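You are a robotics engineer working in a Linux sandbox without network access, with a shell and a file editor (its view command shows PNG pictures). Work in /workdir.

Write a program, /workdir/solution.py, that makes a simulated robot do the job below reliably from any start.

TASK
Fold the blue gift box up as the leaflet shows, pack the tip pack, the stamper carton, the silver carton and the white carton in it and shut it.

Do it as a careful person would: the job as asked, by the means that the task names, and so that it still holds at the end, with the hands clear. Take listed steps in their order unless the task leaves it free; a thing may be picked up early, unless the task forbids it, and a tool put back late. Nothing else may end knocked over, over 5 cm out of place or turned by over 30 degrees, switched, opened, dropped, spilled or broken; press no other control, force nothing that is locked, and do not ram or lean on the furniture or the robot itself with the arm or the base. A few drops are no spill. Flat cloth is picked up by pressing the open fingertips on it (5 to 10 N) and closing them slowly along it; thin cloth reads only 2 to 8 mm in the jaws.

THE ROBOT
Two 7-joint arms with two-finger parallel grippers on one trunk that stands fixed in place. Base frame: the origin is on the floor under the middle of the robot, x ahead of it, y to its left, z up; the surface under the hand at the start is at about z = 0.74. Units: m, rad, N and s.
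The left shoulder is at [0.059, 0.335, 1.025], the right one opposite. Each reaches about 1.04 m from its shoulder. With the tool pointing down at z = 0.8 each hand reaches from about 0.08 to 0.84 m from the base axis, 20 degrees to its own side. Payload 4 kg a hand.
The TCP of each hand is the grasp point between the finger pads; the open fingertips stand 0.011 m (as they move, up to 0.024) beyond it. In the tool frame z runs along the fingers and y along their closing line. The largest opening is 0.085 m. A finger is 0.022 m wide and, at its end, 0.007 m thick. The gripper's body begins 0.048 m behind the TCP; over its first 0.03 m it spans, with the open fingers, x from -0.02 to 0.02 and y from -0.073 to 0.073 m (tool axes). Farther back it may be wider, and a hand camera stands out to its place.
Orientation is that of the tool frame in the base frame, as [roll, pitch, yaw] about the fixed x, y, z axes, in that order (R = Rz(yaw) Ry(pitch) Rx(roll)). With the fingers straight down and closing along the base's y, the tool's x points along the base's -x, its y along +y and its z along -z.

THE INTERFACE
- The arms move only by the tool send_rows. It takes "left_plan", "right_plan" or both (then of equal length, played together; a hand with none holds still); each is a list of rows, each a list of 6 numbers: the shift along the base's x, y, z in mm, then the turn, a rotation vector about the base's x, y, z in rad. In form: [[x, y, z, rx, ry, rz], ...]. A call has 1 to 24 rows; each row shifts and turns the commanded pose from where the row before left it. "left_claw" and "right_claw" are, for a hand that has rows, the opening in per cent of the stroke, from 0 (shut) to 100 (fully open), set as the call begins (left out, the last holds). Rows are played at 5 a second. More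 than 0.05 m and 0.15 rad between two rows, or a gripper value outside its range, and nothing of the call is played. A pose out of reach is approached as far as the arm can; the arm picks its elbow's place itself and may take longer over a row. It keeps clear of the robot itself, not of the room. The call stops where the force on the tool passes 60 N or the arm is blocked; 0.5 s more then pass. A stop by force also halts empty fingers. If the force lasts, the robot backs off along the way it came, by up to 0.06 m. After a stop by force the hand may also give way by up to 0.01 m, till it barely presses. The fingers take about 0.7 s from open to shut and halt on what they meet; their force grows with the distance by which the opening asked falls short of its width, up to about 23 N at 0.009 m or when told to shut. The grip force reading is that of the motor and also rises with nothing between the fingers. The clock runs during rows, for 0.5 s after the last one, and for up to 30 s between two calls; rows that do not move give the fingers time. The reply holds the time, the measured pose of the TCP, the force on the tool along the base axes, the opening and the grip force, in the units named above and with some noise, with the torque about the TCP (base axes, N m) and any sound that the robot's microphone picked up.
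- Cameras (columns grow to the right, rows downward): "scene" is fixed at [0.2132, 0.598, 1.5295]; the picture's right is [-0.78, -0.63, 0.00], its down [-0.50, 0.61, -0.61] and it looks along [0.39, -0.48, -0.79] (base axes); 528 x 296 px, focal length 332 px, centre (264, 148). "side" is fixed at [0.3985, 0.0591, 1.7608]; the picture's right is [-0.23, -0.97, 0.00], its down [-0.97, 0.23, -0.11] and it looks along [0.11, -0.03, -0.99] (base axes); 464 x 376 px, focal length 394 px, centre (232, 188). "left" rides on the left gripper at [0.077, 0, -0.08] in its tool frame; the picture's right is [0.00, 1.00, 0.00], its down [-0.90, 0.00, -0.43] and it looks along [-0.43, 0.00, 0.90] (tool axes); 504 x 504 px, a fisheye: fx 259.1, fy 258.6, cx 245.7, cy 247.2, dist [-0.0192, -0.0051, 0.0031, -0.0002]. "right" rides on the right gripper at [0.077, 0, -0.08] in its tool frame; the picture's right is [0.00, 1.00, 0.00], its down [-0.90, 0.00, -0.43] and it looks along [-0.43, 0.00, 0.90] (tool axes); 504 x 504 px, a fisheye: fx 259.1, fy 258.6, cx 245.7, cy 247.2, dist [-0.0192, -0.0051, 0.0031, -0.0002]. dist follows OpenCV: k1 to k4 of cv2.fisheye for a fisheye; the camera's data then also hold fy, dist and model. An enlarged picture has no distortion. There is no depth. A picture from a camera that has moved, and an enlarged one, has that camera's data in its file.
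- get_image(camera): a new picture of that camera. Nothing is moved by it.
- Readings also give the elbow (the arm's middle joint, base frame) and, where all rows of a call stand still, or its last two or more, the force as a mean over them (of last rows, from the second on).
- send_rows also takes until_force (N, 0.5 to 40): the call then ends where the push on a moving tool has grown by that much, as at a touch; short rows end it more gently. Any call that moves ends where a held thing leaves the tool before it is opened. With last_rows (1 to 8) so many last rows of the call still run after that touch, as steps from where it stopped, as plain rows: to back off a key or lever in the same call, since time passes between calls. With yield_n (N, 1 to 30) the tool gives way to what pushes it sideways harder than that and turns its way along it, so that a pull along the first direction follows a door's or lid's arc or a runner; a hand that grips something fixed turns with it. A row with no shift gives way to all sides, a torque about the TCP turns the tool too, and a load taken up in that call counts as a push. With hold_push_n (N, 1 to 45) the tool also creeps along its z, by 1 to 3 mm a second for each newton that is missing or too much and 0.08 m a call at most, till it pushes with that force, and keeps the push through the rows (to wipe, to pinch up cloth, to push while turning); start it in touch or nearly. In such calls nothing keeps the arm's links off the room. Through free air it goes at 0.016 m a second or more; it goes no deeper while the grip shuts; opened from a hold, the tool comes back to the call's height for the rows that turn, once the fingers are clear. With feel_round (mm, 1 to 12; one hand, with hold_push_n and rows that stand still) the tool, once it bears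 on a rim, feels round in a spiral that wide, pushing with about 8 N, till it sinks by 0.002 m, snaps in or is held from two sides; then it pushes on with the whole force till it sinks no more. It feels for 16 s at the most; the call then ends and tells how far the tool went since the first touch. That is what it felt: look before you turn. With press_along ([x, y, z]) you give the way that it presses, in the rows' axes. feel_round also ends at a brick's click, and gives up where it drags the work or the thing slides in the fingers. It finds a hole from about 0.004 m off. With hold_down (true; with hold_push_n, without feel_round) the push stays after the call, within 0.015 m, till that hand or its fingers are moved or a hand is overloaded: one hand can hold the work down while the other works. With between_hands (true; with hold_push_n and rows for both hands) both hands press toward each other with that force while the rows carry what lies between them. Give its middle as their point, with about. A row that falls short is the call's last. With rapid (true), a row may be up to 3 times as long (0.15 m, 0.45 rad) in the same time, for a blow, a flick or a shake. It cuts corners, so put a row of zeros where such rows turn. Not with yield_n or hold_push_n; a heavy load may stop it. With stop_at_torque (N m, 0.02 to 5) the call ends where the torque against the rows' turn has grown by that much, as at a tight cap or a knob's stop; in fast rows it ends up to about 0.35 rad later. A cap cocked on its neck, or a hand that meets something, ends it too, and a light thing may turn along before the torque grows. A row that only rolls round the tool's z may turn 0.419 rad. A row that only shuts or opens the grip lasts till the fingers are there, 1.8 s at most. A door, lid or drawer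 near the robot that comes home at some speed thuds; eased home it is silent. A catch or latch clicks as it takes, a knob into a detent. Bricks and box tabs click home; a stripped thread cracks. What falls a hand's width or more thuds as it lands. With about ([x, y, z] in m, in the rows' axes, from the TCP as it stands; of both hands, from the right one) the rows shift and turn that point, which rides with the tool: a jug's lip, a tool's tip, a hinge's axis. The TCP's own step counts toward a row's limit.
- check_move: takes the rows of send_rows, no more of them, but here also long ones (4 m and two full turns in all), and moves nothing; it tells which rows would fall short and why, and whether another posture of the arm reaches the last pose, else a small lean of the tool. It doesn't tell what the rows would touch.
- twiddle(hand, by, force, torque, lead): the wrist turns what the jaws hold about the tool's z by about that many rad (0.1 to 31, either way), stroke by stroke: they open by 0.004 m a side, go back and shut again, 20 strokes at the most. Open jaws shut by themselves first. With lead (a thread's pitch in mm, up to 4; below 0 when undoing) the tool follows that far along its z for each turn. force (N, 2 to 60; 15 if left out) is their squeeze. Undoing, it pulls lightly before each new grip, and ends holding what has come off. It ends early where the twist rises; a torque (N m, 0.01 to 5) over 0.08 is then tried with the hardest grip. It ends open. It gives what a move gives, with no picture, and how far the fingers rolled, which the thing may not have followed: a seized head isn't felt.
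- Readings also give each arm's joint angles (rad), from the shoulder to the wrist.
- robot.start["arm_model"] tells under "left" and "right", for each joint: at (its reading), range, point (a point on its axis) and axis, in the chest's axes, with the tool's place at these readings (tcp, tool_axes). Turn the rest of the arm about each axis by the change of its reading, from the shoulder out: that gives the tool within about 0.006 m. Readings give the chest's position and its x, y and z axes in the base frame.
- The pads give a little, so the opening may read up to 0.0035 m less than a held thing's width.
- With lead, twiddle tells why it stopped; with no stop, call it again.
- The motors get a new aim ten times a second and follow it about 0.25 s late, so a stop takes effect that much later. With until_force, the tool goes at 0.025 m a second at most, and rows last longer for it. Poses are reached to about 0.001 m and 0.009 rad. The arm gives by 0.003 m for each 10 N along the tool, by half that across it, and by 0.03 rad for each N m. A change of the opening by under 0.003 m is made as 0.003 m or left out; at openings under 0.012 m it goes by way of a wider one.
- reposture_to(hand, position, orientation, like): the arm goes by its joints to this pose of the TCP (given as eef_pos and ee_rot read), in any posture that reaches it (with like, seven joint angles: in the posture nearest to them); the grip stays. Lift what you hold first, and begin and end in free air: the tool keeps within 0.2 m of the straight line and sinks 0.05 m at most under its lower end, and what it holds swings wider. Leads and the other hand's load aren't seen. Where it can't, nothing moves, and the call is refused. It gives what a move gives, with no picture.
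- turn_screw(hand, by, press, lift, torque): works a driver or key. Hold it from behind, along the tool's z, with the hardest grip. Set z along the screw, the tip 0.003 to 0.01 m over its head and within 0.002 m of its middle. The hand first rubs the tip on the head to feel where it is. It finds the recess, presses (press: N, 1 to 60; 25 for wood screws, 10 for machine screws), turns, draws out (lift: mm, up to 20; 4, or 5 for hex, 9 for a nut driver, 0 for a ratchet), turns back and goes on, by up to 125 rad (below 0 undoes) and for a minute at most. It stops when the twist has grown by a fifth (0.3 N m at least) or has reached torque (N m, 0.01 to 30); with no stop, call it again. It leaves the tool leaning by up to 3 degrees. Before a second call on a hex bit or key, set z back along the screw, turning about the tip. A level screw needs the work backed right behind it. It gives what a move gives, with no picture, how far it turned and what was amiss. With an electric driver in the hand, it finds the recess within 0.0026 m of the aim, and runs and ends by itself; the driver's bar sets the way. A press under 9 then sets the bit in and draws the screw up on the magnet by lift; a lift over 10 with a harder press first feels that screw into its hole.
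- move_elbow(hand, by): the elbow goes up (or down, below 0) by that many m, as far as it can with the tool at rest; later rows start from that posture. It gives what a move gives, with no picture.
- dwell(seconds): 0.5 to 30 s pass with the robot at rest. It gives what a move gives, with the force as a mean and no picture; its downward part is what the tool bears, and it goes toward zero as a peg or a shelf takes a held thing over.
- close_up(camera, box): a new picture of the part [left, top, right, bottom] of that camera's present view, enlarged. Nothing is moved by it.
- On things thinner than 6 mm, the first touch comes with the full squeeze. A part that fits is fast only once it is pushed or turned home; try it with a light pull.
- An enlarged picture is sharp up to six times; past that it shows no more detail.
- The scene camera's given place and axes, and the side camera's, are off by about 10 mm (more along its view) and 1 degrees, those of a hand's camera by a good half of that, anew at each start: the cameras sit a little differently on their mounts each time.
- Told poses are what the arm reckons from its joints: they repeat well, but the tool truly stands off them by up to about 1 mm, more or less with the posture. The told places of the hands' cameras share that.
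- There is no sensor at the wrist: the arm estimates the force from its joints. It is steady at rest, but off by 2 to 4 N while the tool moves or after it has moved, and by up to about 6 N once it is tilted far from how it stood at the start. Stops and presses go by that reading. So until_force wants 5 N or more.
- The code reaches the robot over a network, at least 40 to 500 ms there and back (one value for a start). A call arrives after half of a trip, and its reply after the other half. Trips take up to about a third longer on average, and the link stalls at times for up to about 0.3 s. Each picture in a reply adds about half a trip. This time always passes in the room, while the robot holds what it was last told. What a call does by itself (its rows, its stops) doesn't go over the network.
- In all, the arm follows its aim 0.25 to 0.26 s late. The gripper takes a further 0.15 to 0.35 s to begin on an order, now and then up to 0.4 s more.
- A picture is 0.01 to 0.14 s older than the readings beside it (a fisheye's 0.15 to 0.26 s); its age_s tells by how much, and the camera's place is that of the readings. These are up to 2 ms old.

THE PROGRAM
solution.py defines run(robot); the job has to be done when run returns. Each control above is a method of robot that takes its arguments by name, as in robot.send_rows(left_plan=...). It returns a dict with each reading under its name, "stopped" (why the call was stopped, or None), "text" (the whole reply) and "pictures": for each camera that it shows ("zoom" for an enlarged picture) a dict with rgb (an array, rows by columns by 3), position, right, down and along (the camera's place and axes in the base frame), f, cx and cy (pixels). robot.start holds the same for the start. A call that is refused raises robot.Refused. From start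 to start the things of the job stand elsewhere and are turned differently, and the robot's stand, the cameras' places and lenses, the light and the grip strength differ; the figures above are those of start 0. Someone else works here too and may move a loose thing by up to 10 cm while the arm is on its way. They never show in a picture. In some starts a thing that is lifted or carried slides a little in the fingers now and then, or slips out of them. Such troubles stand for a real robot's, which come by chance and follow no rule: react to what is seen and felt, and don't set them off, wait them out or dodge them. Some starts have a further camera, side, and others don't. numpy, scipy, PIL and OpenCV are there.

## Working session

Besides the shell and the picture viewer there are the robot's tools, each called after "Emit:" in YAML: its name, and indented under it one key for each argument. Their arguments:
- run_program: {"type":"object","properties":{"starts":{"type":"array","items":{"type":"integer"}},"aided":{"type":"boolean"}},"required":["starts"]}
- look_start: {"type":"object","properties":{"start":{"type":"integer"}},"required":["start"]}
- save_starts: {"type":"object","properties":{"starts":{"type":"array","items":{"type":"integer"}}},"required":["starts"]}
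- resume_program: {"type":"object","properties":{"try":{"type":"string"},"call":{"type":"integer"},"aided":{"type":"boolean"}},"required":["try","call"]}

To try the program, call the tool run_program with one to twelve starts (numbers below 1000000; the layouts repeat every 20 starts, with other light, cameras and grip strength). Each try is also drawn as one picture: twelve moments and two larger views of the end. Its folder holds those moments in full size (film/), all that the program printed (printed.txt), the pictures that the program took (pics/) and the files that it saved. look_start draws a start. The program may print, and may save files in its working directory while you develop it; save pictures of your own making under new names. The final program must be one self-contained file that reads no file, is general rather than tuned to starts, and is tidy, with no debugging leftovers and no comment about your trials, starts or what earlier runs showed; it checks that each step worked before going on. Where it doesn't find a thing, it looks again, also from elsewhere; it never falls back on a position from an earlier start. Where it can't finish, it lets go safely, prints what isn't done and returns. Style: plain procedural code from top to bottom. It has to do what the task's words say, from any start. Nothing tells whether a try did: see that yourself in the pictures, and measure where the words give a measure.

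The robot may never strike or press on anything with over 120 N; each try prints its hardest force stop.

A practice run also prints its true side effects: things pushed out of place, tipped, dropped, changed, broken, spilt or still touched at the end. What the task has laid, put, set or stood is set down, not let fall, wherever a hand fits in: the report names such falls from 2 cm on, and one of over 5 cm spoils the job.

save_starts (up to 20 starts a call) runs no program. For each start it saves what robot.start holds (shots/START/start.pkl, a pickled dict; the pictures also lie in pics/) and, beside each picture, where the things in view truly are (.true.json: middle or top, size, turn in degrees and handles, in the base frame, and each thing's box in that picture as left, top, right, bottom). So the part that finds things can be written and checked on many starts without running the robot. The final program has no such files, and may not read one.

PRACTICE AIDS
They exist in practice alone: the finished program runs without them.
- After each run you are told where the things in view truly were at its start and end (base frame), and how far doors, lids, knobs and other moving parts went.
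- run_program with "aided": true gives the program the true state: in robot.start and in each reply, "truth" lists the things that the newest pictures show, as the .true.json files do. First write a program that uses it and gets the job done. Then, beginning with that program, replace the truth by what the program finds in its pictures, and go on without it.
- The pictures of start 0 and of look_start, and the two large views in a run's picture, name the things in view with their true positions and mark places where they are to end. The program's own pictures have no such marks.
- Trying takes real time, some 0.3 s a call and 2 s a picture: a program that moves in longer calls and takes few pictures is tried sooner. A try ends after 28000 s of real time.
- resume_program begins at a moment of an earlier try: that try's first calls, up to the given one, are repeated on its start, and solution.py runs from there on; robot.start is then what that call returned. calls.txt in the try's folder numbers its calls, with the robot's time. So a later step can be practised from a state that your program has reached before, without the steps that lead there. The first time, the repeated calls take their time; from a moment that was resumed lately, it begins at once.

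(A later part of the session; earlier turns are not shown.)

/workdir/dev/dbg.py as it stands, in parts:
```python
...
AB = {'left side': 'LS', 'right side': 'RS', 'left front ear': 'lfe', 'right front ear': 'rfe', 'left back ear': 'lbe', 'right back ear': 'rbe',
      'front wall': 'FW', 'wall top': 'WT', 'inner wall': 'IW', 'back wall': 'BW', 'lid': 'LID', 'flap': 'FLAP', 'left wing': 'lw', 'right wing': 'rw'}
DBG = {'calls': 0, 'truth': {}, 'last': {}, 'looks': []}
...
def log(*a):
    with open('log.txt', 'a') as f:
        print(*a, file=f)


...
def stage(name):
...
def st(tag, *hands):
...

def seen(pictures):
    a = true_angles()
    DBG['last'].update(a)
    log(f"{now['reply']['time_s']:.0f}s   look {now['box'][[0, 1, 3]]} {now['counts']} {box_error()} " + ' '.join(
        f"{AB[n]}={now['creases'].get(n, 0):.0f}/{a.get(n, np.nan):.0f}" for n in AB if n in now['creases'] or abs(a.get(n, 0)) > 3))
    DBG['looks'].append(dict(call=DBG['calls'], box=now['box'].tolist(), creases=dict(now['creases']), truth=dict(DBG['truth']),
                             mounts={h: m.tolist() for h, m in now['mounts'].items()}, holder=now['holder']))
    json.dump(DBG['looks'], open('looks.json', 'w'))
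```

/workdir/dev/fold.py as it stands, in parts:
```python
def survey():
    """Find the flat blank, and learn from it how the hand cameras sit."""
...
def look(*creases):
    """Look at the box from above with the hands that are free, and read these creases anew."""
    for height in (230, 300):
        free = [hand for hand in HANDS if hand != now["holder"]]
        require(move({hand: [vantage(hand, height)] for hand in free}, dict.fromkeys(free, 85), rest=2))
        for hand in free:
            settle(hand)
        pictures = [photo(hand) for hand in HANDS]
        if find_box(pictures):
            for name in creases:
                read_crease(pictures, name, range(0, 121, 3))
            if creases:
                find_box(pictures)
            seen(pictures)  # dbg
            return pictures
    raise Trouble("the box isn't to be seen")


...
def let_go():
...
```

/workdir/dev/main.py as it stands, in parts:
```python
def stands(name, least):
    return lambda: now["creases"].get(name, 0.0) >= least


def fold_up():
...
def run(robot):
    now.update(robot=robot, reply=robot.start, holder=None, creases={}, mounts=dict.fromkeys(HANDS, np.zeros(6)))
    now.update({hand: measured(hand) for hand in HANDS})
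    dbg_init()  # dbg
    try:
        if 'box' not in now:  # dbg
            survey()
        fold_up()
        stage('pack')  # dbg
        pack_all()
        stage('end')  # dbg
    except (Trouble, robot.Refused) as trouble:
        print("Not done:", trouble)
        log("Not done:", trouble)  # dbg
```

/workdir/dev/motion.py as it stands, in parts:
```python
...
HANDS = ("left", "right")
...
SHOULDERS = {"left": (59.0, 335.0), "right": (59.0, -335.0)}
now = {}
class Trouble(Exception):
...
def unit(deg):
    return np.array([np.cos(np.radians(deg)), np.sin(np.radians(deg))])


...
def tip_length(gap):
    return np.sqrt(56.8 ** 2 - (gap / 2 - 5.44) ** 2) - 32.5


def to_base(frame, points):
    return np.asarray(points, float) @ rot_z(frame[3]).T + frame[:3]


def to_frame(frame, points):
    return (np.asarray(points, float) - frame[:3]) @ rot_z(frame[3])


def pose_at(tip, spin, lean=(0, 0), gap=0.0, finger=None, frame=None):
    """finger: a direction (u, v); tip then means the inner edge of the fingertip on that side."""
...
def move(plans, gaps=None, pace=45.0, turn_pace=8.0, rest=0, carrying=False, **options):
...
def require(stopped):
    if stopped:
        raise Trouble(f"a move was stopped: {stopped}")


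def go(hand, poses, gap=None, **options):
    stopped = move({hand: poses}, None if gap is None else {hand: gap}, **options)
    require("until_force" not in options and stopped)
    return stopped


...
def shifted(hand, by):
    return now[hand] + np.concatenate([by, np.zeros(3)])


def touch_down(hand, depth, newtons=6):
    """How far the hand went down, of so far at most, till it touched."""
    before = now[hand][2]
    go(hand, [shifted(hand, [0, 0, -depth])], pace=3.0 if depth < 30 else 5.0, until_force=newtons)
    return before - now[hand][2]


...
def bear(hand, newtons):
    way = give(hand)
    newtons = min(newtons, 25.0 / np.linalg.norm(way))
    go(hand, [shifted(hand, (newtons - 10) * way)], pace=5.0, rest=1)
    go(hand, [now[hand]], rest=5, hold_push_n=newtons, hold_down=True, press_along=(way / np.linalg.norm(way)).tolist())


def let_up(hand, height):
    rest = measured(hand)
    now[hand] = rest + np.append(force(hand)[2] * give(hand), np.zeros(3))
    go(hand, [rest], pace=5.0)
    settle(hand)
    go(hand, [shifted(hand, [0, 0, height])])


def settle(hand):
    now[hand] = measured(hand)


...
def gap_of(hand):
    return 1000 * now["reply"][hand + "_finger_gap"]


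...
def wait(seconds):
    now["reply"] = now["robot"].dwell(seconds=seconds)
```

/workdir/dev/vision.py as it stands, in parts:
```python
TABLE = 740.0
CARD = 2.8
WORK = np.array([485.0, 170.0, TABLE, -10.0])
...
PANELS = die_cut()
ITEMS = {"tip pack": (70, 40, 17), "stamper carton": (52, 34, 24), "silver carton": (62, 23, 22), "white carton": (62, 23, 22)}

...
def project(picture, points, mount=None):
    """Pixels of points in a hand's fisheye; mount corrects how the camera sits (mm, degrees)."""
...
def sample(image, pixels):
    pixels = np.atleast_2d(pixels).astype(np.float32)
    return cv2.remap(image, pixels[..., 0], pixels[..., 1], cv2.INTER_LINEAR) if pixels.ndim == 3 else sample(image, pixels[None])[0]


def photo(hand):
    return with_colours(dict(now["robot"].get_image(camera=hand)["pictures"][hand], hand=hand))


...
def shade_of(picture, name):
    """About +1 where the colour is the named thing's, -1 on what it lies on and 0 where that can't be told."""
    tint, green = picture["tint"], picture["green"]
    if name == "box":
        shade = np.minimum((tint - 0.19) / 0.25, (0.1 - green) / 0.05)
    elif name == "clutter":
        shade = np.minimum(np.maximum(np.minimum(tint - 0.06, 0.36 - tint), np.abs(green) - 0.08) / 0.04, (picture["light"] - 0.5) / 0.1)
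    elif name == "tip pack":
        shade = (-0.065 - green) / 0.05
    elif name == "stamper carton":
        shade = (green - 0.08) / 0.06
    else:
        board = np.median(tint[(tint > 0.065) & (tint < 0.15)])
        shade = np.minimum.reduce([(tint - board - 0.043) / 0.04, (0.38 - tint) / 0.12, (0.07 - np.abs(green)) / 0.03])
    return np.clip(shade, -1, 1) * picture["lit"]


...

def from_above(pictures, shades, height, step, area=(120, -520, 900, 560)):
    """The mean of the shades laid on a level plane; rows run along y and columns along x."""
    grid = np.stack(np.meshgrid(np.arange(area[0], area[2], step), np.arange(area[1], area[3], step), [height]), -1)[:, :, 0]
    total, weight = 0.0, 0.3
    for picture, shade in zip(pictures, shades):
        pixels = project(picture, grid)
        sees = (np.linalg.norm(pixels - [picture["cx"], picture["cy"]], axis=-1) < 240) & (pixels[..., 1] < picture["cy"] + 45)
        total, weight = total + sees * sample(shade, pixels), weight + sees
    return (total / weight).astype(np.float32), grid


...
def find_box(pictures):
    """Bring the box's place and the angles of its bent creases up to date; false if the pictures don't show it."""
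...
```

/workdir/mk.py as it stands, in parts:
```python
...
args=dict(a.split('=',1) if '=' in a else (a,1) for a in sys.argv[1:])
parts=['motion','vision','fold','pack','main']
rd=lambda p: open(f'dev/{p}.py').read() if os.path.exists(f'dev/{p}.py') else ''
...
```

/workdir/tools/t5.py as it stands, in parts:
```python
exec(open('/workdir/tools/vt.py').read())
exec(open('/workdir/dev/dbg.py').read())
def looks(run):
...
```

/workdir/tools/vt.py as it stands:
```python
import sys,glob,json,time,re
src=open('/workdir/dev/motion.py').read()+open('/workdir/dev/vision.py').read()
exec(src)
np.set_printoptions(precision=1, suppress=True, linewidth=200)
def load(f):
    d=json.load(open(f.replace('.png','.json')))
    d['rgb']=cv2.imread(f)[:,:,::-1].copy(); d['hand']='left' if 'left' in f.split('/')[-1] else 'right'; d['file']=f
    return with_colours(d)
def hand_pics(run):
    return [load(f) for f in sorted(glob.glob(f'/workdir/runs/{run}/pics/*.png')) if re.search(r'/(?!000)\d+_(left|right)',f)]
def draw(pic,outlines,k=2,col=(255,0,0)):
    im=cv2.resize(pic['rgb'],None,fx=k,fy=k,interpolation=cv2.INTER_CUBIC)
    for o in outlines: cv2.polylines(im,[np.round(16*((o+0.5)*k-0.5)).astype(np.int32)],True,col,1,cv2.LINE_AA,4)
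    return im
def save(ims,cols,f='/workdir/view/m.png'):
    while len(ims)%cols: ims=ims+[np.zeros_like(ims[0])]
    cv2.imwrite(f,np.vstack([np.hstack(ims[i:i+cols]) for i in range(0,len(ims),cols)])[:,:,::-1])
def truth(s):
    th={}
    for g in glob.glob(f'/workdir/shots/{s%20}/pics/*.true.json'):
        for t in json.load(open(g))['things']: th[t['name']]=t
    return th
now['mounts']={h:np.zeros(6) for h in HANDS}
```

View /workdir/view/m.png

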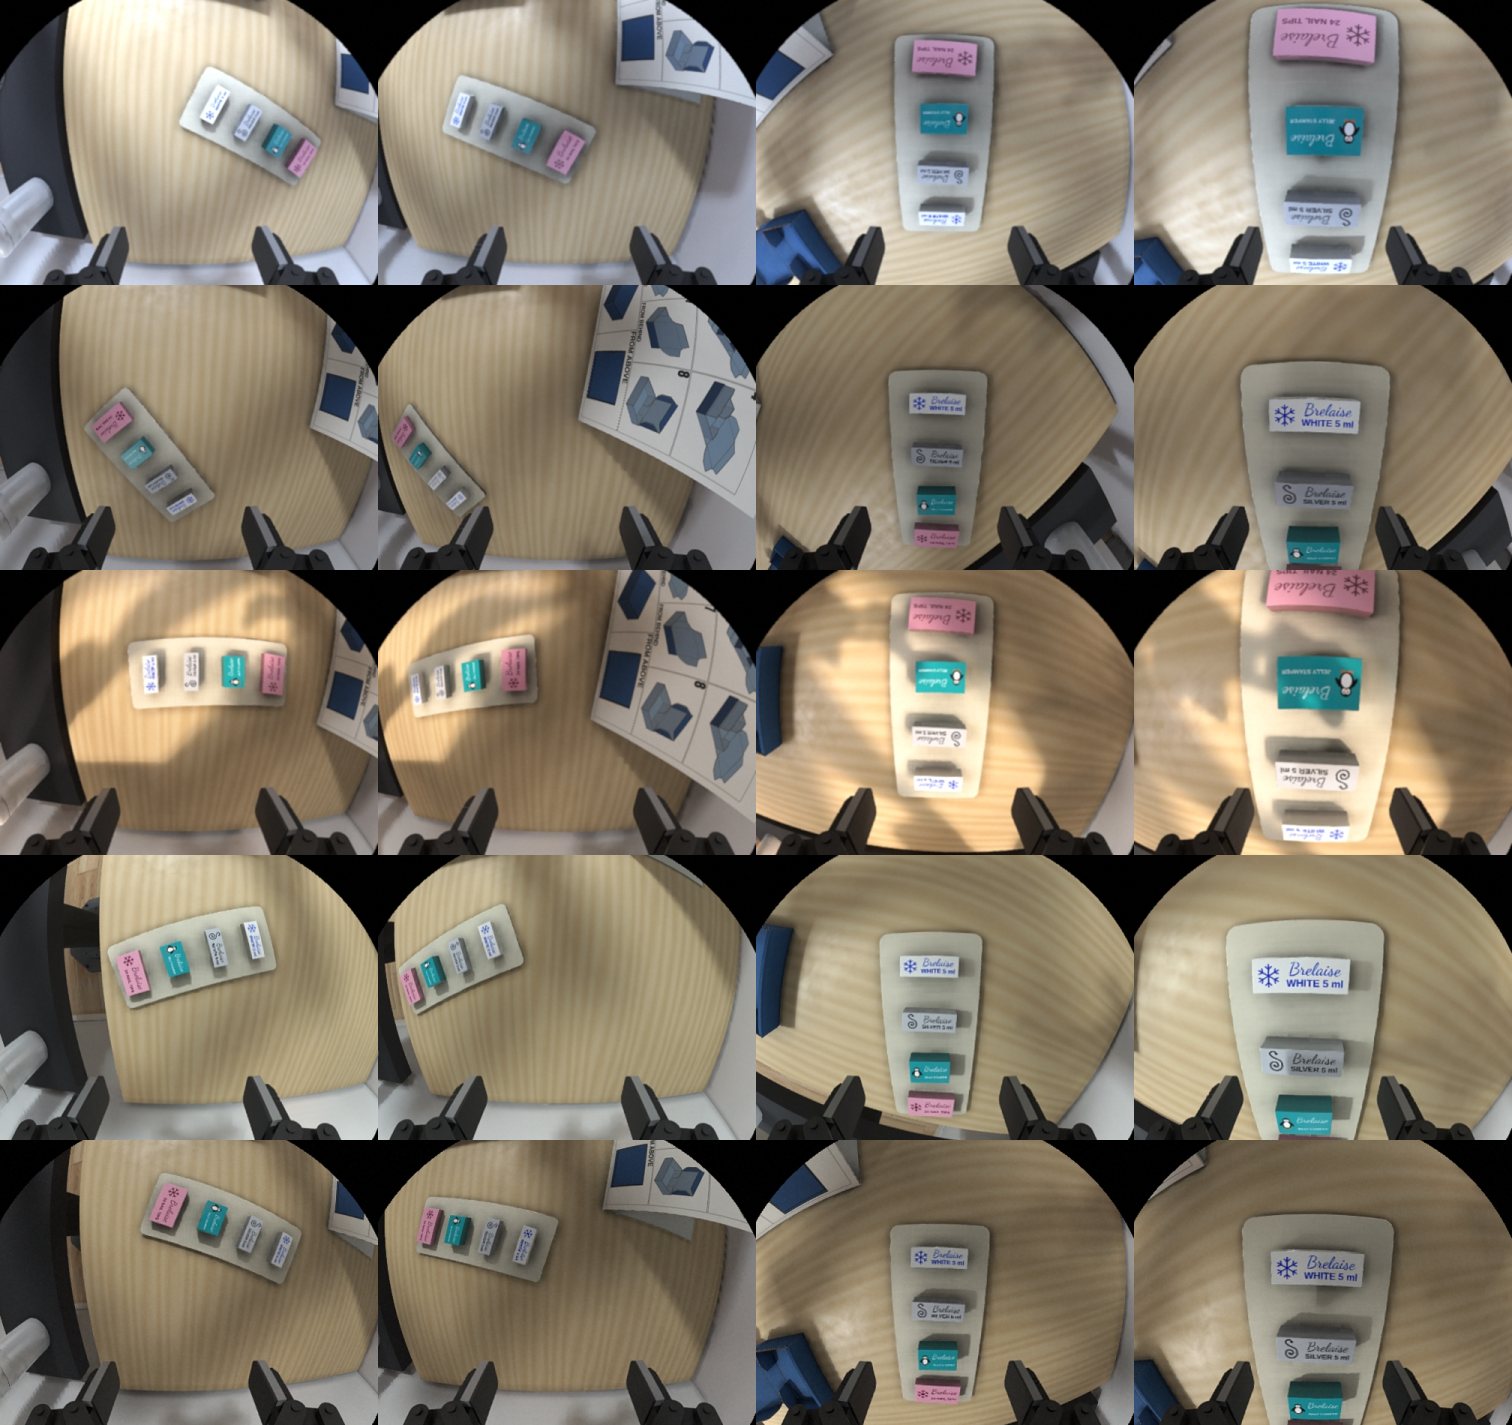

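```bash
cd /workdir && cat > dev/items.py <<'E'


def item_shade(picture, name):
    """About +1 on the item's own colour; the two plain cartons are told by their fine print."""
    green = picture["green"]
    if name == "tip pack":
        return np.clip((-0.045 - green) / 0.04, 0, 1) * picture["lit"] * (picture["tint"] < 0.3)
    if name == "stamper carton":
        return np.clip((green - 0.07) / 0.05, 0, 1) * picture["lit"]
    bright = np.log(picture["light"] + 0.1)
    marks = np.clip(cv2.morphologyEx(bright, cv2.MORPH_BLACKHAT, np.ones((7, 7))) / 0.1 - 0.5, 0, 1)
    plain = (np.abs(green) < 0.06) & (picture["tint"] > 0.08) & (picture["light"] > 0.45)
    return (cv2.dilate(marks, np.ones((3, 3))) * plain).astype(np.float32)


def match_top(pictures, name, size, centre, half, step, yaws):
    """Near the centre and at its height: where a face of that size has the clearest four edges and the item's look."""
    n, (long, wide) = int((half + 45) / step), (int(round(side / step / 2)) for side in size[:2])
    area = (centre[0] - n * step, centre[1] - n * step, centre[0] + (n + 0.5) * step, centre[1] + (n + 0.5) * step)
    grid = plan_grid(centre[2], step, area)
    plans = [cv2.GaussianBlur(sample(np.dstack([np.log(picture["rgb"] + np.float32(20)), item_shade(picture, name)]), project(picture, grid)), (0, 0), 0.7 / min(step, 1))
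             for picture in pictures]
    rim, best = int(14 / step), (-np.inf, None)
    for yaw in yaws:
        score = 0.0
        for plan in plans:
            turned = cv2.warpAffine(plan, cv2.getRotationMatrix2D((n, n), float(yaw), 1.0), plan.shape[:2])
            inside, around = (cv2.boxFilter(turned[..., 3], -1, (2 * (long + more) + 1, 2 * (wide + more) + 1), normalize=False) for more in (0, rim))
            sides = []
            for axis, window, offset in ((0, (2 * long - 3, 1), wide), (1, (1, 2 * wide - 3), long)):
                line = cv2.blur(turned[..., :3], window)
                edge = np.linalg.norm(np.roll(line, 1, axis) - np.roll(line, -1, axis), axis=-1) / min(step, 1)
                sides += [np.roll(edge / (edge + 0.1), shift, axis) for shift in (offset, -offset)]
            looks = inside / (4 * long * wide) - (around - inside) / (4 * rim * (long + wide + rim))
            score = score + np.prod(sides, axis=0) ** 0.25 * np.clip(0.5 + looks, 0, 1) / len(plans)
        score = score * (np.linalg.norm(grid - centre[:3], axis=-1) < half)
        row, column = np.unravel_index(score.argmax(), score.shape)
        if score[row, column] > best[0]:
            best = score[row, column], np.append(to_base([*centre[:3], yaw], [(column - n) * step, (row - n) * step, 0]), yaw)
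    return best
E
python3 - <<'E'
p='/workdir/dev/vision.py'; s=open(p).read()
s=s.replace('''def from_above(pictures, shades, height, step, area=(120, -520, 900, 560)):
    """The mean of the shades laid on a level plane; rows run along y and columns along x."""
    grid = np.stack(np.meshgrid(np.arange(area[0], area[2], step), np.arange(area[1], area[3], step), [height]), -1)[:, :, 0]
''','''def plan_grid(height, step, area):
    """Points on a level plane; rows run along y and columns along x."""
    return np.stack(np.meshgrid(np.arange(area[0], area[2], step), np.arange(area[1], area[3], step), [height]), -1)[:, :, 0]


def from_above(pictures, shades, height, step):
    """The mean of the shades, laid on a level plane."""
    grid = plan_grid(height, step, (120, -520, 900, 560))
''')
a=s.index('    elif name == "clutter":'); b=s.index('    return np.clip(shade, -1, 1) * picture["lit"]')
s=s[:a]+'''    else:
        shade = np.minimum(np.maximum(np.minimum(tint - 0.06, 0.36 - tint), np.abs(green) - 0.08) / 0.04, (picture["light"] - 0.5) / 0.1)
'''+s[b:]
s=s.replace('''"""About +1 where the colour is the named thing's, -1 on what it lies on and 0 where that can't be told."""''','''"""About +1 on the box's blue, or on other clutter; -1 on the bare table and 0 where that can't be told."""''')
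open(p,'w').write(s)
E
sed -i "s/parts=\['motion','vision','fold'/parts=['motion','vision','items','fold'/" mk.py
sed -i "s#src=open('/workdir/dev/motion.py').read()+open('/workdir/dev/vision.py').read()#src=''.join(open(f'/workdir/dev/{p}.py').read() for p in ('motion','vision','items'))#" tools/vt.py
cat > tools/t6.py <<'E'
exec(open('/workdir/tools/vt.py').read())
def err(p,th):
    n=min(ITEMS,key=lambda k:np.linalg.norm(1000*np.array(th[k]['centre'][:2])-p[:2])); t=th[n]
    return f"{n[:3]}{p[:2]-1000*np.array(t['centre'][:2])}{(p[3]-t['yaw']+90)%180-90:.0f}"
for s in (3,5,8,11,16):
    L=json.load(open(f'/workdir/runs/054_start{s}/looks.json'))[-1]; now['mounts']={h:np.array(m) for h,m in L['mounts'].items()}
    A=[load(f) for f in sorted(glob.glob(f'/workdir/runs/054_start{s}/pics/*_right.png'))[-11:-1]]; th=truth(s)
    print('start',s)
    for k,n in enumerate(ITEMS):
        t0=time.time(); size=ITEMS[n]
        out=[]
        for P in ([A[0]],[A[1]],A[:2]):
            sc,p=match_top(P,n,size,np.array([540,-220,748+size[2]]),320,2.0,range(0,180,5)); out.append(f'{sc:.2f} {err(p,th)}')
        t1=time.time()
        c=np.array([*(1000*np.array(th[n]['centre'][:2])+[4,3]),748+size[2]])
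        for dz in (0,-8):
            sc,p=match_top(A[2+2*k:4+2*k],n,size,c+[0,0,dz],15,0.5,th[n]['yaw']+np.arange(-6,6.1,1.5)); out.append(f'| {sc:.2f} {err(p,th)}')
        print('  ',n[:6],' '.join(out),f'{t1-t0:.1f}s {time.time()-t1:.1f}s')
E
python3 tools/t6.py
```

```text
start 3
   tip pa 0.77 tip[ 1.  -0.8]3 0.83 tip[ 1.  -0.7]-2 0.80 tip[ 1.  -0.7]-2 | 0.82 tip[ 0.6 -0.3]0 | 0.63 tip[-2.2  4.2]-2 5.6s 0.7s
   stampe 0.62 sta[-0.   0.5]0 0.74 sta[-0.   0.5]0 0.68 sta[-0.   0.5]0 | 0.84 sta[0.5 0.2]0 | 0.79 sta[-4.   2.1]2 5.1s 0.6s
   silver 0.66 sil[-2.2 -5.2]2 0.59 sil[8.2 3.5]-8 0.57 sil[ 2.2 -0.6]2 | 0.50 sil[ 3.2 -1.9]-6 | 0.53 sil[-4.1 -0.7]0 5.3s 0.7s
   white  0.66 sil[-2.2 -5.2]2 0.59 sil[8.2 3.5]-8 0.57 sil[ 2.2 -0.6]2 | 0.58 whi[ 0.2 -0.2]0 | 0.48 whi[-5.2 -0.7]3 5.2s 0.6s
start 5
   tip pa 0.75 tip[0.  1.8]1 0.66 tip[-1.6  0.7]1 0.70 tip[0.  1.8]1 | 0.74 tip[-1.   1.4]0 | 0.60 tip[-0.2 -3.1]2 4.1s 0.5s
   stampe 0.43 sta[1.6 3.2]-2 0.76 sta[-0.  2.]-2 0.59 sta[-0.  2.]-2 | 0.84 sta[-0.3  0.4]0 | 0.78 sta[-3.  4.]0 4.2s 0.5s
   silver 0.77 sil[-0.4  2.5]0 0.73 whi[424.4 185.9]49 0.67 whi[-1.2  3.8]-1 | 0.65 sil[-1.1  0.7]0 | 0.61 sil[-7.4 -0.2]3 4.2s 0.6s
   white  0.77 sil[-0.4  2.5]0 0.73 whi[424.4 185.9]49 0.67 whi[-1.2  3.8]-1 | 0.65 whi[-0.6  0.9]0 | 0.56 whi[-1.3  5.4]-2 4.2s 0.6s
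start 8
   tip pa 0.79 tip[0. 0.]0 0.72 tip[0. 0.]0 0.75 tip[0. 0.]0 | 0.70 tip[0.  0.5]0 | 0.62 tip[ 7.5 -2. ]0 4.1s 0.6s
   stampe 0.85 sta[-1.  1.]-3 0.87 sta[1. 1.]-3 0.86 sta[-1.  1.]-3 | 0.87 sta[0.1 0.3]0 | 0.83 sta[-3.9  0.1]0 4.3s 0.6s
   silver 0.72 sil[ 7. 10.]-1 0.65 tip[224.  44.]0 0.56 sil[1. 0.]-1 | 0.58 sil[-0.  0.]-2 | 0.53 sil[-2.9  5.7]-3 4.2s 0.6s
   white  0.72 sil[ 7. 10.]-1 0.65 tip[224.  44.]0 0.56 sil[1. 0.]-1 | 0.56 whi[0.1 0.4]0 | 0.46 whi[-4.5  3.1]-3 4.2s 0.6s
start 11
   tip pa 0.75 tip[-0.4 -1.4]1 0.71 tip[ 1.5 -0.9]1 0.73 tip[-0.4 -1.4]1 | 0.74 tip[0.5 0.6]0 | 0.68 tip[  6.3 -11.3]-3 4.2s 0.5s
   stampe 0.87 sta[0.  0.6]-2 0.85 sta[ 0.6 -1.4]-2 0.86 sta[0.  0.6]-2 | 0.86 sta[0.6 0.4]0 | 0.81 sta[-3.8 -0.4]0 4.1s 0.6s
   silver 0.81 whi[-1.4  0.1]-1 0.77 whi[ 1.  -1.3]-1 0.76 whi[0.5 0.6]-1 | 0.63 sil[ 1.9 -4.8]0 | 0.64 sil[-1.1 -4.3]2 4.1s 0.6s
   white  0.81 whi[-1.4  0.1]-1 0.77 whi[ 1.  -1.3]-1 0.76 whi[0.5 0.6]-1 | 0.68 whi[1.  0.6]0 | 0.62 whi[-1.2 -2. ]3 4.4s 0.6s
start 16
   tip pa 0.79 tip[  4.  -14.7]2 0.73 tip[ 0.6 -0.7]2 0.75 tip[ 0.6 -0.7]2 | 0.75 tip[ 0.5 -0.4]0 | 0.70 tip[ 5.9 -4.8]6 4.6s 0.7s
   stampe 0.86 sta[-1.7 -2.3]-1 0.86 sta[-0.6 -0.8]4 0.86 sta[-0.6 -0.8]4 | 0.87 sta[-0.6 -1.2]0 | 0.81 sta[-4.9  0.2]0 4.6s 0.5s
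   silver 0.77 sil[-3.2 -8.5]-4 0.72 whi[ 0.6 -2.4]0 0.72 whi[-1.3 -1.7]0 | 0.63 sil[-0.4 -0.1]0 | 0.67 sil[-5.3 -4.5]3 4.2s 0.6s
   white  0.77 sil[-3.2 -8.5]-4 0.72 whi[ 0.6 -2.4]0 0.72 whi[-1.3 -1.7]0 | 0.64 whi[-0.7 -1.1]0 | 0.57 whi[-4.7 -2.4]4 4.0s 0.6s
```

```bash
cd /workdir && python3 - <<'E'
exec(open('tools/vt.py').read())
ims=[]
for s in (3,5,8,11,16):
    L=json.load(open(f'/workdir/runs/054_start{s}/looks.json'))[-1]; now['mounts']={h:np.array(m) for h,m in L['mounts'].items()}
    A=[load(f) for f in sorted(glob.glob(f'/workdir/runs/054_start{s}/pics/*_right.png'))[-11:-1]]; th=truth(s)
    for n,i in (('silver carton',6),('silver carton',7),('white carton',9)):
        t=th[n]; fr=np.array([*(1000*np.array(t['centre'][:2])),770,t['yaw']])
        g=to_base(fr,plan_grid(0,0.4,(-50,-32,50,32)))[::-1]
        px=project(A[i],g); im=sample(A[i]['rgb'],px)
        for x in (-31,31):
            for y in (-11.5,11.5): cv2.circle(im,(int((x+50)/0.4),int((32-y)/0.4)),1,(255,0,0),-1)
        ims.append(im)
        if i!=6: ims.append(np.repeat(np.clip(sample(A[i]['tint'],px)*800,0,255).astype(np.uint8)[...,None],3,2))
save(ims,5)
E
```

```text
(no output)
```

View /workdir/view/m.png

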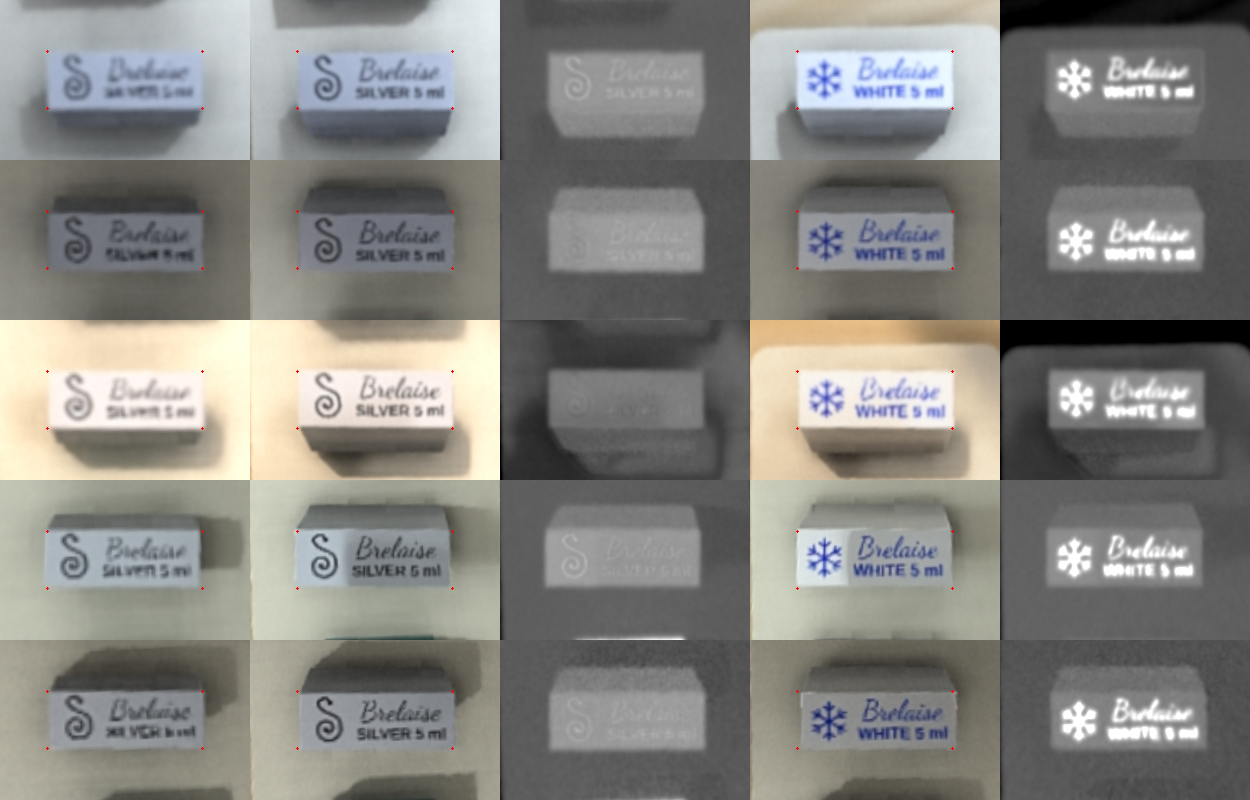

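```bash
cd /workdir && python3 - <<'E'
p='/workdir/dev/items.py'; s=open(p).read()
a=s.index('    plans = [cv2.Gauss'); b=s.index('    rim, best')
s=s[:a]+'''    plans = []
    for picture in pictures:
        pixels = project(picture, grid)
        plain = cv2.morphologyEx(sample(picture["rgb"], pixels), cv2.MORPH_CLOSE, np.ones((2 * int(3 / step) + 1,) * 2))
        colours = np.log(plain + np.float32(20)) @ np.float32([[0.4, -3, -2], [0.4, 0, 4], [0.4, 3, -2]])
        plans.append(cv2.GaussianBlur(np.dstack([colours, sample(item_shade(picture, name), pixels)]), (0, 0), 0.7 / min(step, 1)))
'''+s[b:]
s=s.replace('edge / (edge + 0.1)','edge / (edge + 0.25)')
open(p,'w').write(s)
E
python3 tools/t6.py
```

```text
start 3
   tip pa 0.66 tip[ 1.  -0.7]-2 0.69 tip[ 1.  -0.7]-2 0.68 tip[ 1.  -0.7]-2 | 0.71 tip[ 0.6 -0.3]0 | 0.51 tip[-3.6  1.3]-4 5.7s 0.6s
   stampe 0.61 sta[-1.3  0.8]5 0.78 sta[-0.   0.5]0 0.69 sta[-0.   0.5]0 | 0.80 sta[0.5 0.2]0 | 0.77 sta[-3.8  1.7]0 4.5s 0.5s
   silver 0.49 sil[0.3 0.2]2 0.48 sil[ 2.2 -0.6]2 0.47 sil[0.3 0.2]2 | 0.44 sil[ 0.6 -0.3]0 | 0.39 sil[-3.6  1.3]0 5.2s 0.6s
   white  0.49 sil[0.3 0.2]2 0.48 sil[ 2.2 -0.6]2 0.47 sil[0.3 0.2]2 | 0.36 whi[ 0.2 -0.2]0 | 0.24 whi[-3.8  1.8]0 5.3s 0.6s
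start 5
   tip pa 0.68 tip[0.  1.8]1 0.59 tip[0.  1.8]1 0.63 tip[0.  1.8]1 | 0.67 tip[-1.1  0.8]0 | 0.53 tip[-3.  4.]-3 4.3s 0.5s
   stampe 0.41 sta[1.6 3.2]-2 0.75 sta[-1.7 -1.2]3 0.55 sta[-0.  2.]-2 | 0.78 sta[-0.6  0.8]0 | 0.75 sta[-2.2  4.7]-2 4.5s 0.5s
   silver 0.58 sil[-0.4  2.5]0 0.58 whi[424.4 185.9]49 0.49 whi[-1.2  3.8]-1 | 0.49 sil[-0.7  1. ]0 | 0.40 sil[-3.4  3.9]0 4.1s 0.5s
   white  0.58 sil[-0.4  2.5]0 0.58 whi[424.4 185.9]49 0.49 whi[-1.2  3.8]-1 | 0.47 whi[-0.6  0.9]0 | 0.34 whi[-2.6  4.2]2 3.9s 0.5s
start 8
   tip pa 0.65 tip[0. 0.]0 0.72 tip[0. 0.]0 0.68 tip[0. 0.]0 | 0.65 tip[0.  0.5]0 | 0.48 tip[-3.6  0.4]-3 3.9s 0.6s
   stampe 0.88 sta[-1.  1.]-3 0.88 sta[1. 1.]-3 0.87 sta[-1.  1.]-3 | 0.87 sta[0.1 0.3]0 | 0.82 sta[-3.9 -0.2]-2 4.0s 0.5s
   silver 0.57 sil[1. 2.]-1 0.43 tip[278.3 -99.2]-80 0.49 sil[1. 0.]-1 | 0.52 sil[ 0.1 -0.1]0 | 0.39 sil[-3.8  0.4]3 4.1s 0.6s
   white  0.57 sil[1. 2.]-1 0.43 tip[278.3 -99.2]-80 0.49 sil[1. 0.]-1 | 0.49 whi[0.1 0.4]0 | 0.37 whi[-3.9  1. ]2 3.6s 0.6s
start 11
   tip pa 0.70 tip[-0.9  0.5]1 0.66 tip[ 1.5 -0.9]1 0.68 tip[-0.4 -1.4]1 | 0.70 tip[-0.   0.5]0 | 0.52 tip[-3.4 -0.3]3 3.9s 0.5s
   stampe 0.89 sta[0.  0.6]-2 0.86 sta[ 0.6 -1.4]-2 0.87 sta[0.  0.6]-2 | 0.83 sta[-0.   0.7]0 | 0.80 sta[-3.8 -0.4]0 4.0s 0.5s
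   silver 0.60 whi[-1.4  0.1]-1 0.57 whi[ 1.  -1.3]-1 0.57 whi[0.5 0.6]-1 | 0.53 sil[0.3 1.5]0 | 0.36 sil[-3.7  0.7]2 3.9s 0.5s
   white  0.60 whi[-1.4  0.1]-1 0.57 whi[ 1.  -1.3]-1 0.57 whi[0.5 0.6]-1 | 0.48 whi[0.6 0.5]0 | 0.34 whi[-2.5  0.1]0 3.8s 0.5s
start 16
   tip pa 0.72 tip[ 0.6 -0.7]2 0.68 tip[ 0.6 -0.7]2 0.70 tip[ 0.6 -0.7]2 | 0.69 tip[ 0.5 -0.4]0 | 0.51 tip[-3.4  0.5]-4 4.0s 0.5s
   stampe 0.88 sta[-1.  -0.4]-1 0.87 sta[-0.6 -0.8]4 0.88 sta[-1.  -0.4]-1 | 0.84 sta[-0.7 -1.1]-2 | 0.80 sta[-4.8  0.9]-2 3.8s 0.5s
   silver 0.59 sil[-1.1 -1.7]1 0.56 sil[ 0.7 -2.4]1 0.57 sil[ 0.2 -1.3]-4 | 0.51 sil[-0.6 -0.6]0 | 0.40 sil[-4.   0.9]3 3.7s 0.5s
   white  0.59 sil[-1.1 -1.7]1 0.56 sil[ 0.7 -2.4]1 0.57 sil[ 0.2 -1.3]-4 | 0.45 whi[-0.7 -1.1]0 | 0.34 whi[-4.3  0.7]0 4.0s 0.5s
```

```bash
cd /workdir && python3 - <<'E'
p='/workdir/dev/items.py'; s=open(p).read()
a=s.index('    bright = np.log'); b=s.index('def match_top')
s=s[:a]+'''    marks = cv2.morphologyEx(np.log(picture["light"] + 0.1), cv2.MORPH_BLACKHAT, np.ones((7, 7))) / 0.1
    blue = cv2.morphologyEx(picture["tint"], cv2.MORPH_TOPHAT, np.ones((9, 9))) / 0.05
    marks, blue = (cv2.dilate(np.clip(image - 0.5, 0, 1), np.ones((3, 3))) for image in (marks, blue))
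    plain = (np.abs(green) < 0.06) & (picture["tint"] > 0.08) & (picture["light"] > 0.45)
    return (marks * plain * (0.3 + 0.7 * (blue if name == "white carton" else 1 - blue))).astype(np.float32)


'''+s[b:]
s=s.replace('        score = 0.0\n','        score = np.linalg.norm(grid - centre[:3], axis=-1) < half\n')
s=s.replace("score = score + np.prod(sides, axis=0) ** 0.25 * np.clip(0.5 + looks, 0, 1) / len(plans)","score = score * (np.prod(sides, axis=0) ** 0.25 * np.clip(0.4 + looks, 0, 1)) ** (1 / len(plans))")
s=s.replace("        score = score * (np.linalg.norm(grid - centre[:3], axis=-1) < half)\n","")
open(p,'w').write(s)
p='/workdir/tools/t6.py'; s=open(p).read()
s=s.replace("for P in ([A[0]],[A[1]],A[:2]):","for P in (A[:2],):")
open(p,'w').write(s)
E
python3 tools/t6.py
```

```text
start 3
   tip pa 0.68 tip[ 1.  -0.7]-2 | 0.71 tip[ 0.6 -0.3]0 | 0.51 tip[-3.6  1.3]-4 2.0s 0.6s
   stampe 0.61 sta[-0.   0.5]0 | 0.80 sta[0.5 0.2]0 | 0.77 sta[-3.8  1.7]0 2.1s 0.5s
   silver 0.42 sil[ 2.2 -0.6]2 | 0.39 sil[ 0.6 -0.3]0 | 0.34 sil[-3.4  1.7]0 2.1s 0.5s
   white  0.31 whi[0.3 0.3]1 | 0.33 whi[ 0.2 -0.2]0 | 0.23 whi[-3.8  1.8]0 2.1s 0.6s
start 5
   tip pa 0.63 tip[0.  1.8]1 | 0.67 tip[-1.1  0.8]0 | 0.52 tip[-3.3  4.5]-3 2.0s 0.6s
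   stampe 0.48 sta[-0.  2.]-2 | 0.78 sta[-0.6  0.8]0 | 0.75 sta[-2.2  4.7]-2 2.0s 0.5s
   silver 0.41 sil[-0.4  2.5]0 | 0.44 sil[-0.7  1. ]0 | 0.35 sil[-3.3  4.4]2 1.7s 0.5s
   white  0.46 whi[-0.1  2.2]-1 | 0.44 whi[-0.6  0.9]0 | 0.32 whi[-2.6  4.2]2 1.8s 0.5s
start 8
   tip pa 0.68 tip[0. 0.]0 | 0.65 tip[0.  0.5]0 | 0.47 tip[-4.2  0.1]-4 1.8s 0.6s
   stampe 0.87 sta[-1.  1.]-3 | 0.87 sta[0.1 0.3]0 | 0.82 sta[-3.9 -0.2]-2 1.8s 0.5s
   silver 0.43 sil[1. 0.]-1 | 0.47 sil[ 0.1 -0.1]0 | 0.35 sil[-3.8  0.4]3 1.8s 0.5s
   white  0.39 whi[-1.  1.]-2 | 0.43 whi[0.1 0.4]0 | 0.32 whi[-3.9  1. ]2 1.9s 0.6s
start 11
   tip pa 0.68 tip[-0.4 -1.4]1 | 0.70 tip[-0.   0.5]0 | 0.51 tip[-3.4 -0.3]3 1.9s 0.5s
   stampe 0.87 sta[0.  0.6]-2 | 0.83 sta[-0.   0.7]0 | 0.80 sta[-3.8 -0.4]0 1.9s 0.5s
   silver 0.50 sil[0.2 1.1]0 | 0.47 sil[0.3 1.5]0 | 0.31 sil[-4.2  0.8]0 1.9s 0.5s
   white  0.48 whi[0.5 0.6]-1 | 0.42 whi[0.6 0.5]0 | 0.29 whi[-2.9 -0.2]2 1.9s 0.5s
start 16
   tip pa 0.70 tip[ 0.6 -0.7]2 | 0.69 tip[ 0.5 -0.4]0 | 0.51 tip[-3.4  0.5]-4 1.9s 0.5s
   stampe 0.88 sta[-1.  -0.4]-1 | 0.84 sta[-0.7 -1.1]-2 | 0.80 sta[-4.8  0.9]-2 1.9s 0.5s
   silver 0.52 sil[-1.1 -1.7]1 | 0.46 sil[-0.6 -0.6]0 | 0.35 sil[-4.   0.9]3 1.9s 0.6s
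   white  0.49 whi[ 0.6 -2.4]0 | 0.42 whi[-0.7 -1.1]0 | 0.32 whi[-4.3  0.7]0 2.0s 0.6s
```

```bash
cd /workdir && cat >> dev/items.py <<'E'


def fit_item(pictures, name, guess):
    """The middle of the item's top, its yaw and its size as it lies, if the pictures show it near the guess."""
    long, wide, high = ITEMS[name]
    in_box = np.all(np.abs(to_frame(now["box"], guess[:3])[:2]) < (80, 65))
    ways = [(size, floor + size[2]) for size in [(long, wide, high)] + [(long, high, wide)] * (wide > high + 2)
            for floor in ([TABLE + CARD] if in_box else [BOARD, TABLE])]
    found = []
    for size, top in ways:
        _, rough = match_top(pictures, name, size, np.append(guess[:2], top), 28, 1.5, guess[3] + np.arange(-20, 21, 5))
        found.append((*match_top(pictures, name, size, rough, 4, 0.5, rough[3] + np.arange(-4, 4.1, 1)), size))
    score, place, size = max(found, key=lambda match: match[0] * (1.1 if match[2] == ITEMS[name] else 1))
    log('   fit', name, ' '.join(f'{f[0]:.2f}' for f in found), place, size, item_error(name, place))  # dbg
    return (place, size) if score > (0.45 if wide > 30 else 0.24) else (None, None)
E
sed -i 's/^CARD = 2.8/BOARD = TABLE + 8\nCARD = 2.8/' dev/vision.py
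cat > dev/pack.py <<'E'


SLOTS = {"tip pack": (-19.5, 5), "stamper carton": (22.5, 2), "silver carton": (-56, 0), "white carton": (56, 0)}


def over_item(place, height, back=0.0):
    """The right hand's pose with its jaws along the item, leaning home where the arm wouldn't reach."""
    spin = (place[3] + 210) % 180 - 120
    at = place[:2] - back * unit(spin)
    out = at - SHOULDERS["right"]
    short = max(np.hypot(np.linalg.norm(out), place[2] + height - 715) - 730, 0.0)
    return np.array([*at, place[2] + height, spin, *(-np.degrees(1.3 * short / 310) * out / np.linalg.norm(out))])


def rise(hand, height):
    if now[hand][2] < TABLE + height:
        go(hand, [shifted(hand, [0, 0, TABLE + height - now[hand][2]])], pace=25.0)


def look_closely(name, guess):
    """Look at an item from straight above and aslant, and end with the open jaws over it."""
    pictures = []
    for height, back in ((125, 65), (62, 0)):
        go("right", [over_item(guess, height, back)], 85, rest=2)
        pictures.append(photo("right"))
    return fit_item(pictures, name, guess)


def look_around(y):
    pictures = []
    for x in sorted((420, 590), key=lambda x: abs(x - now["right"][0])):
        go("right", [[x, y, TABLE + 260, 90 if y < 0 else -90, 0, 0]], 85, rest=2)
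        settle("right")
        pictures.append(photo("right"))
    return pictures


def find_item(name):
    """Where the item lies: looked for where it was last, then all over the table."""
    place, size = look_closely(name, now["items"][name]) if name in now["items"] else (None, None)
    for y in (-240, 60, -330, -120):
        if place is not None:
            break
        rise("right", 120)
        pictures = look_around(y)
        for other in ITEMS:
            if other == name or other not in now["items"]:
                score, guess = match_top(pictures, other, ITEMS[other], np.array([530, y, BOARD + ITEMS[other][2]]), 310, 2.0, range(0, 180, 5))
                log('   rough', other, f'{score:.2f}', guess, item_error(other, guess))  # dbg
                now["items"].pop(other, None)
                if score > 0.2:
                    now["items"][other] = guess
        if name in now["items"]:
            place, size = look_closely(name, now["items"][name])
    if place is None:
        raise Trouble(f"the {name} isn't to be seen")
    now["items"][name] = place
    return place, size


def lies_in_slot(name, place):
    off = to_frame(now["box"], place[:3])[:2] - SLOTS[name]
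    return np.all(np.abs(off) < (4.5, 10)) and abs((place[3] - now["box"][3]) % 180 - 90) < 7


def pick(place, size):
    """Take an item by its ends; gives how far its underside lies below the TCP, or None if it wasn't caught."""
    in_box = np.all(np.abs(to_frame(now["box"], place[:3])[:2]) < (80, 65))
    below = min(size[2] - 11, 10) + tip_length(size[0])
    go("right", [over_item(place, 35)], min(size[0] + (10 if in_box else 24), 85), pace=15.0, rest=2)
    if not go("right", [over_item(place, below - size[2])], pace=5.0, until_force=9):
        go("right", [now["right"]], size[0] - 12, rest=5)
        st('grip', 'right')  # dbg
        if -5 < gap_of("right") - size[0] < 3:
            return below
        go("right", [now["right"]], size[0] + 10, rest=4)
    st('missed', 'right')  # dbg
    rise("right", 100)
    return None


def put(name, size, below):
    """Carry the held item low to the box, lower it a little aside from its neighbour and set it down in its slot."""
    def with_underside_at(u, v, z):
        return pose_at([u, v, z + below - tip_length(size[0])], 0, gap=size[0])

    def carried(poses, **options):
        stopped = move({"right": poses}, carrying=True, **options)
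        st(f'carried {stopped}', 'right')  # dbg
        require(stopped and "left the tool" not in stopped and stopped)
        return gap_of("right") > size[0] - 6 and not stopped
    u, v = SLOTS[name]
    aside = u + 6 * np.sign(u)
    height = 42 if to_frame(now["box"], now["right"][:3])[1] < -150 else 62
    lifted = shifted("right", [0, 0, TABLE + height + below - now["right"][2]])
    if carried([lifted], pace=15.0) and carried([with_underside_at(aside, -140, height), with_underside_at(aside, -120, 62)], pace=30.0, rest=2):
        find_box([photo(hand) for hand in HANDS])
        seen(None)  # dbg
        if carried([with_underside_at(aside, v, 62)], pace=20.0, rest=1):
            for z, at in ((16, aside), (-3, u)):
                if move({"right": [with_underside_at(at, v, z + 10), with_underside_at(at, v, z)]}, carrying=True, pace=5.0, until_force=6):
                    break
            st('down', 'right')  # dbg
            go("right", [now["right"]], size[0] + 8, rest=4)
    now["items"][name] = np.append(now["right"][:2], [TABLE + size[2], now["right"][3] + 90])
    rise("right", 90)


def pack(name):
    for tries_left in range(5, -1, -1):
        place, size = find_item(name)
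        if lies_in_slot(name, place):
            return
        below = tries_left and pick(place, size)
        if below:
            put(name, size, below)
    raise Trouble(f"the {name} doesn't lie right in the box")


def pack_all():
    let_go()
    look("back wall")
    now["items"] = {}
    go("left", [pose_at([0, 190, 220], 90, (0, 20))])
    for name in ITEMS:
        stage(name)  # dbg
        pack(name)


def on_lid(angle, reach=48.0):
    """The left hand's pose with its shut fingers on the lid's outside, while the back wall stands."""
    away = 1.4 + 11 * abs(np.cos(np.radians(angle + 15)))
    return pose_at([0, *([66.6, 49.3] + reach * unit(90 + angle) + away * unit(angle))], 90, (0, 15))


def swing_lid():
    """Push the lid up from behind and over the box, while the right hand keeps the box from sliding off."""
    def behind(wall):
        reach, lean = np.interp(wall, [50, 90], [160, 100]), np.interp(wall, [40, 90], [40, 15])
        return pose_at([0, *([66.6, 1.4] + reach * unit(wall) + 12.5 * unit(wall - 90))], 90, (0, lean))
    go("right", [pose_at([0, -72.5, z], -90, (0, -25)) for z in (100, 60)], 0, pace=20.0)
    touch_down("right", 20)
    bear("right", 16)
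    now["holder"] = "right"
    st('hold', 'right')  # dbg
    first = now["creases"]["back wall"]
    go("left", [pose_at([0, 300, z], 90, (0, 40)) for z in (190, 55)], 0)
    go("left", [behind(wall) for wall in np.linspace(first - 8, 90, 10)], pace=12.0)
    st('lid up', 'left', 'right')  # dbg
    go("left", [on_lid(angle, 50) for angle in np.linspace(5, 65, 13)], pace=6.0)
    wait(3)
    st('lid 65', 'left', 'right')  # dbg
    let_up("right", 3)
    now["holder"] = None


def shut_lid():
    def tucking(v, z, lean=-5):
        return pose_at([0, v, z], -90, (0, lean))
    swing_lid()
    go("right", [tucking(-94, 53, -25), tucking(-96, 75, -25), tucking(-103, 73)], pace=6.0)
    go("left", [on_lid(67)], pace=4.0)
    st('ready', 'left', 'right')  # dbg
    go("right", [tucking(-85, 69), tucking(-74, 64), tucking(-64, 59)], pace=4.0)
    st('tucked', 'left', 'right')  # dbg
    require(move({"left": [on_lid(73), on_lid(80)], "right": [tucking(-66, 55)]}, pace=2.0))
    st('lid 80', 'left', 'right')  # dbg
    go("right", [tucking(-91, 61), tucking(-111, 100)], pace=10.0)
    go("left", [on_lid(90)], pace=2.0)
    st('lid 90', 'left')  # dbg
    go("right", [tucking(-58, 100, -20), tucking(-58, 75, -20)], pace=15.0)
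    touch_down("right", 28, 12)
    st('flush', 'left', 'right')  # dbg
    wait(4)
    require(move({hand: [shifted(hand, [0, 0, 60])] for hand in HANDS}, pace=6.0))
    st('off')  # dbg
    now["creases"].update(dict.fromkeys(PANELS.keys() - {"base"}, 90.0))
    look("lid")
E
python3 - <<'E'
p='/workdir/dev/main.py'; s=open(p).read()
s=s.replace('''        pack_all()
''','''        pack_all()
        stage('shut')  # dbg
        rise("right", 120)
        look("back wall")
        shut_lid()
''')
a=s.index("        if 'box' not in now"); b=s.index("        stage('end')")
s=s[:a]+'''        if todo('survey'):  # dbg
            survey()
        if todo('back2'):  # dbg
            fold_up()
        if todo('white carton'):  # dbg
            stage('pack')  # dbg
            pack_all()
        stage('shut')  # dbg
        rise("right", 120)
        look("back wall")
        shut_lid()
'''+s[b:]
open(p,'w').write(s)
p='/workdir/dev/dbg.py'; s=open(p).read()
s+='''

STAGES = ['survey', 'slide', 'left side', 'right side', 'left back ear', 'right back ear', 'left front ear', 'right front ear', 'front', 'back', 'back1',
          'left wing', 'right wing', 'flap', 'back2', 'pack', *ITEMS, 'shut', 'end']


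def todo(name):
    return STAGES.index(name) >= STAGES.index(DBG.get('skip') or 'survey')


def item_error(name, place):
    t = DBG['truth'].get(name)
    if t is None:
        return ''
    return f"err{place[:2] - 1000 * np.array(t['centre'][:2])} z{place[2] - 1000 * t['foot_top_z'][1]:.0f} {(place[3] - t['yaw'] + 90) % 180 - 90:.0f} t{t['tilt']} uv{to_frame(now['box'], 1000 * np.array(t['centre']))}"
'''
s=s.replace('''for n in AB if n in now['creases'] or abs(a.get(n, 0)) > 3))''','''for n in AB if n in now['creases'] and (abs(now['creases'][n] - a.get(n, 0)) > 4 or n in fresh)))''')
s=s.replace('def seen(pictures):','def seen(fresh=()):')
open(p,'w').write(s)
p='/workdir/dev/fold.py'; s=open(p).read()
s=s.replace('seen(pictures)  # dbg','seen(creases)  # dbg'); open(p,'w').write(s)
p='/workdir/dev/pack.py'; s=open(p).read()
s=s.replace('seen(None)','seen()'); open(p,'w').write(s)
E
./mk.py resume=054_start8:pack
```

```text
resume 054_start8 call 305
1129 lines
```

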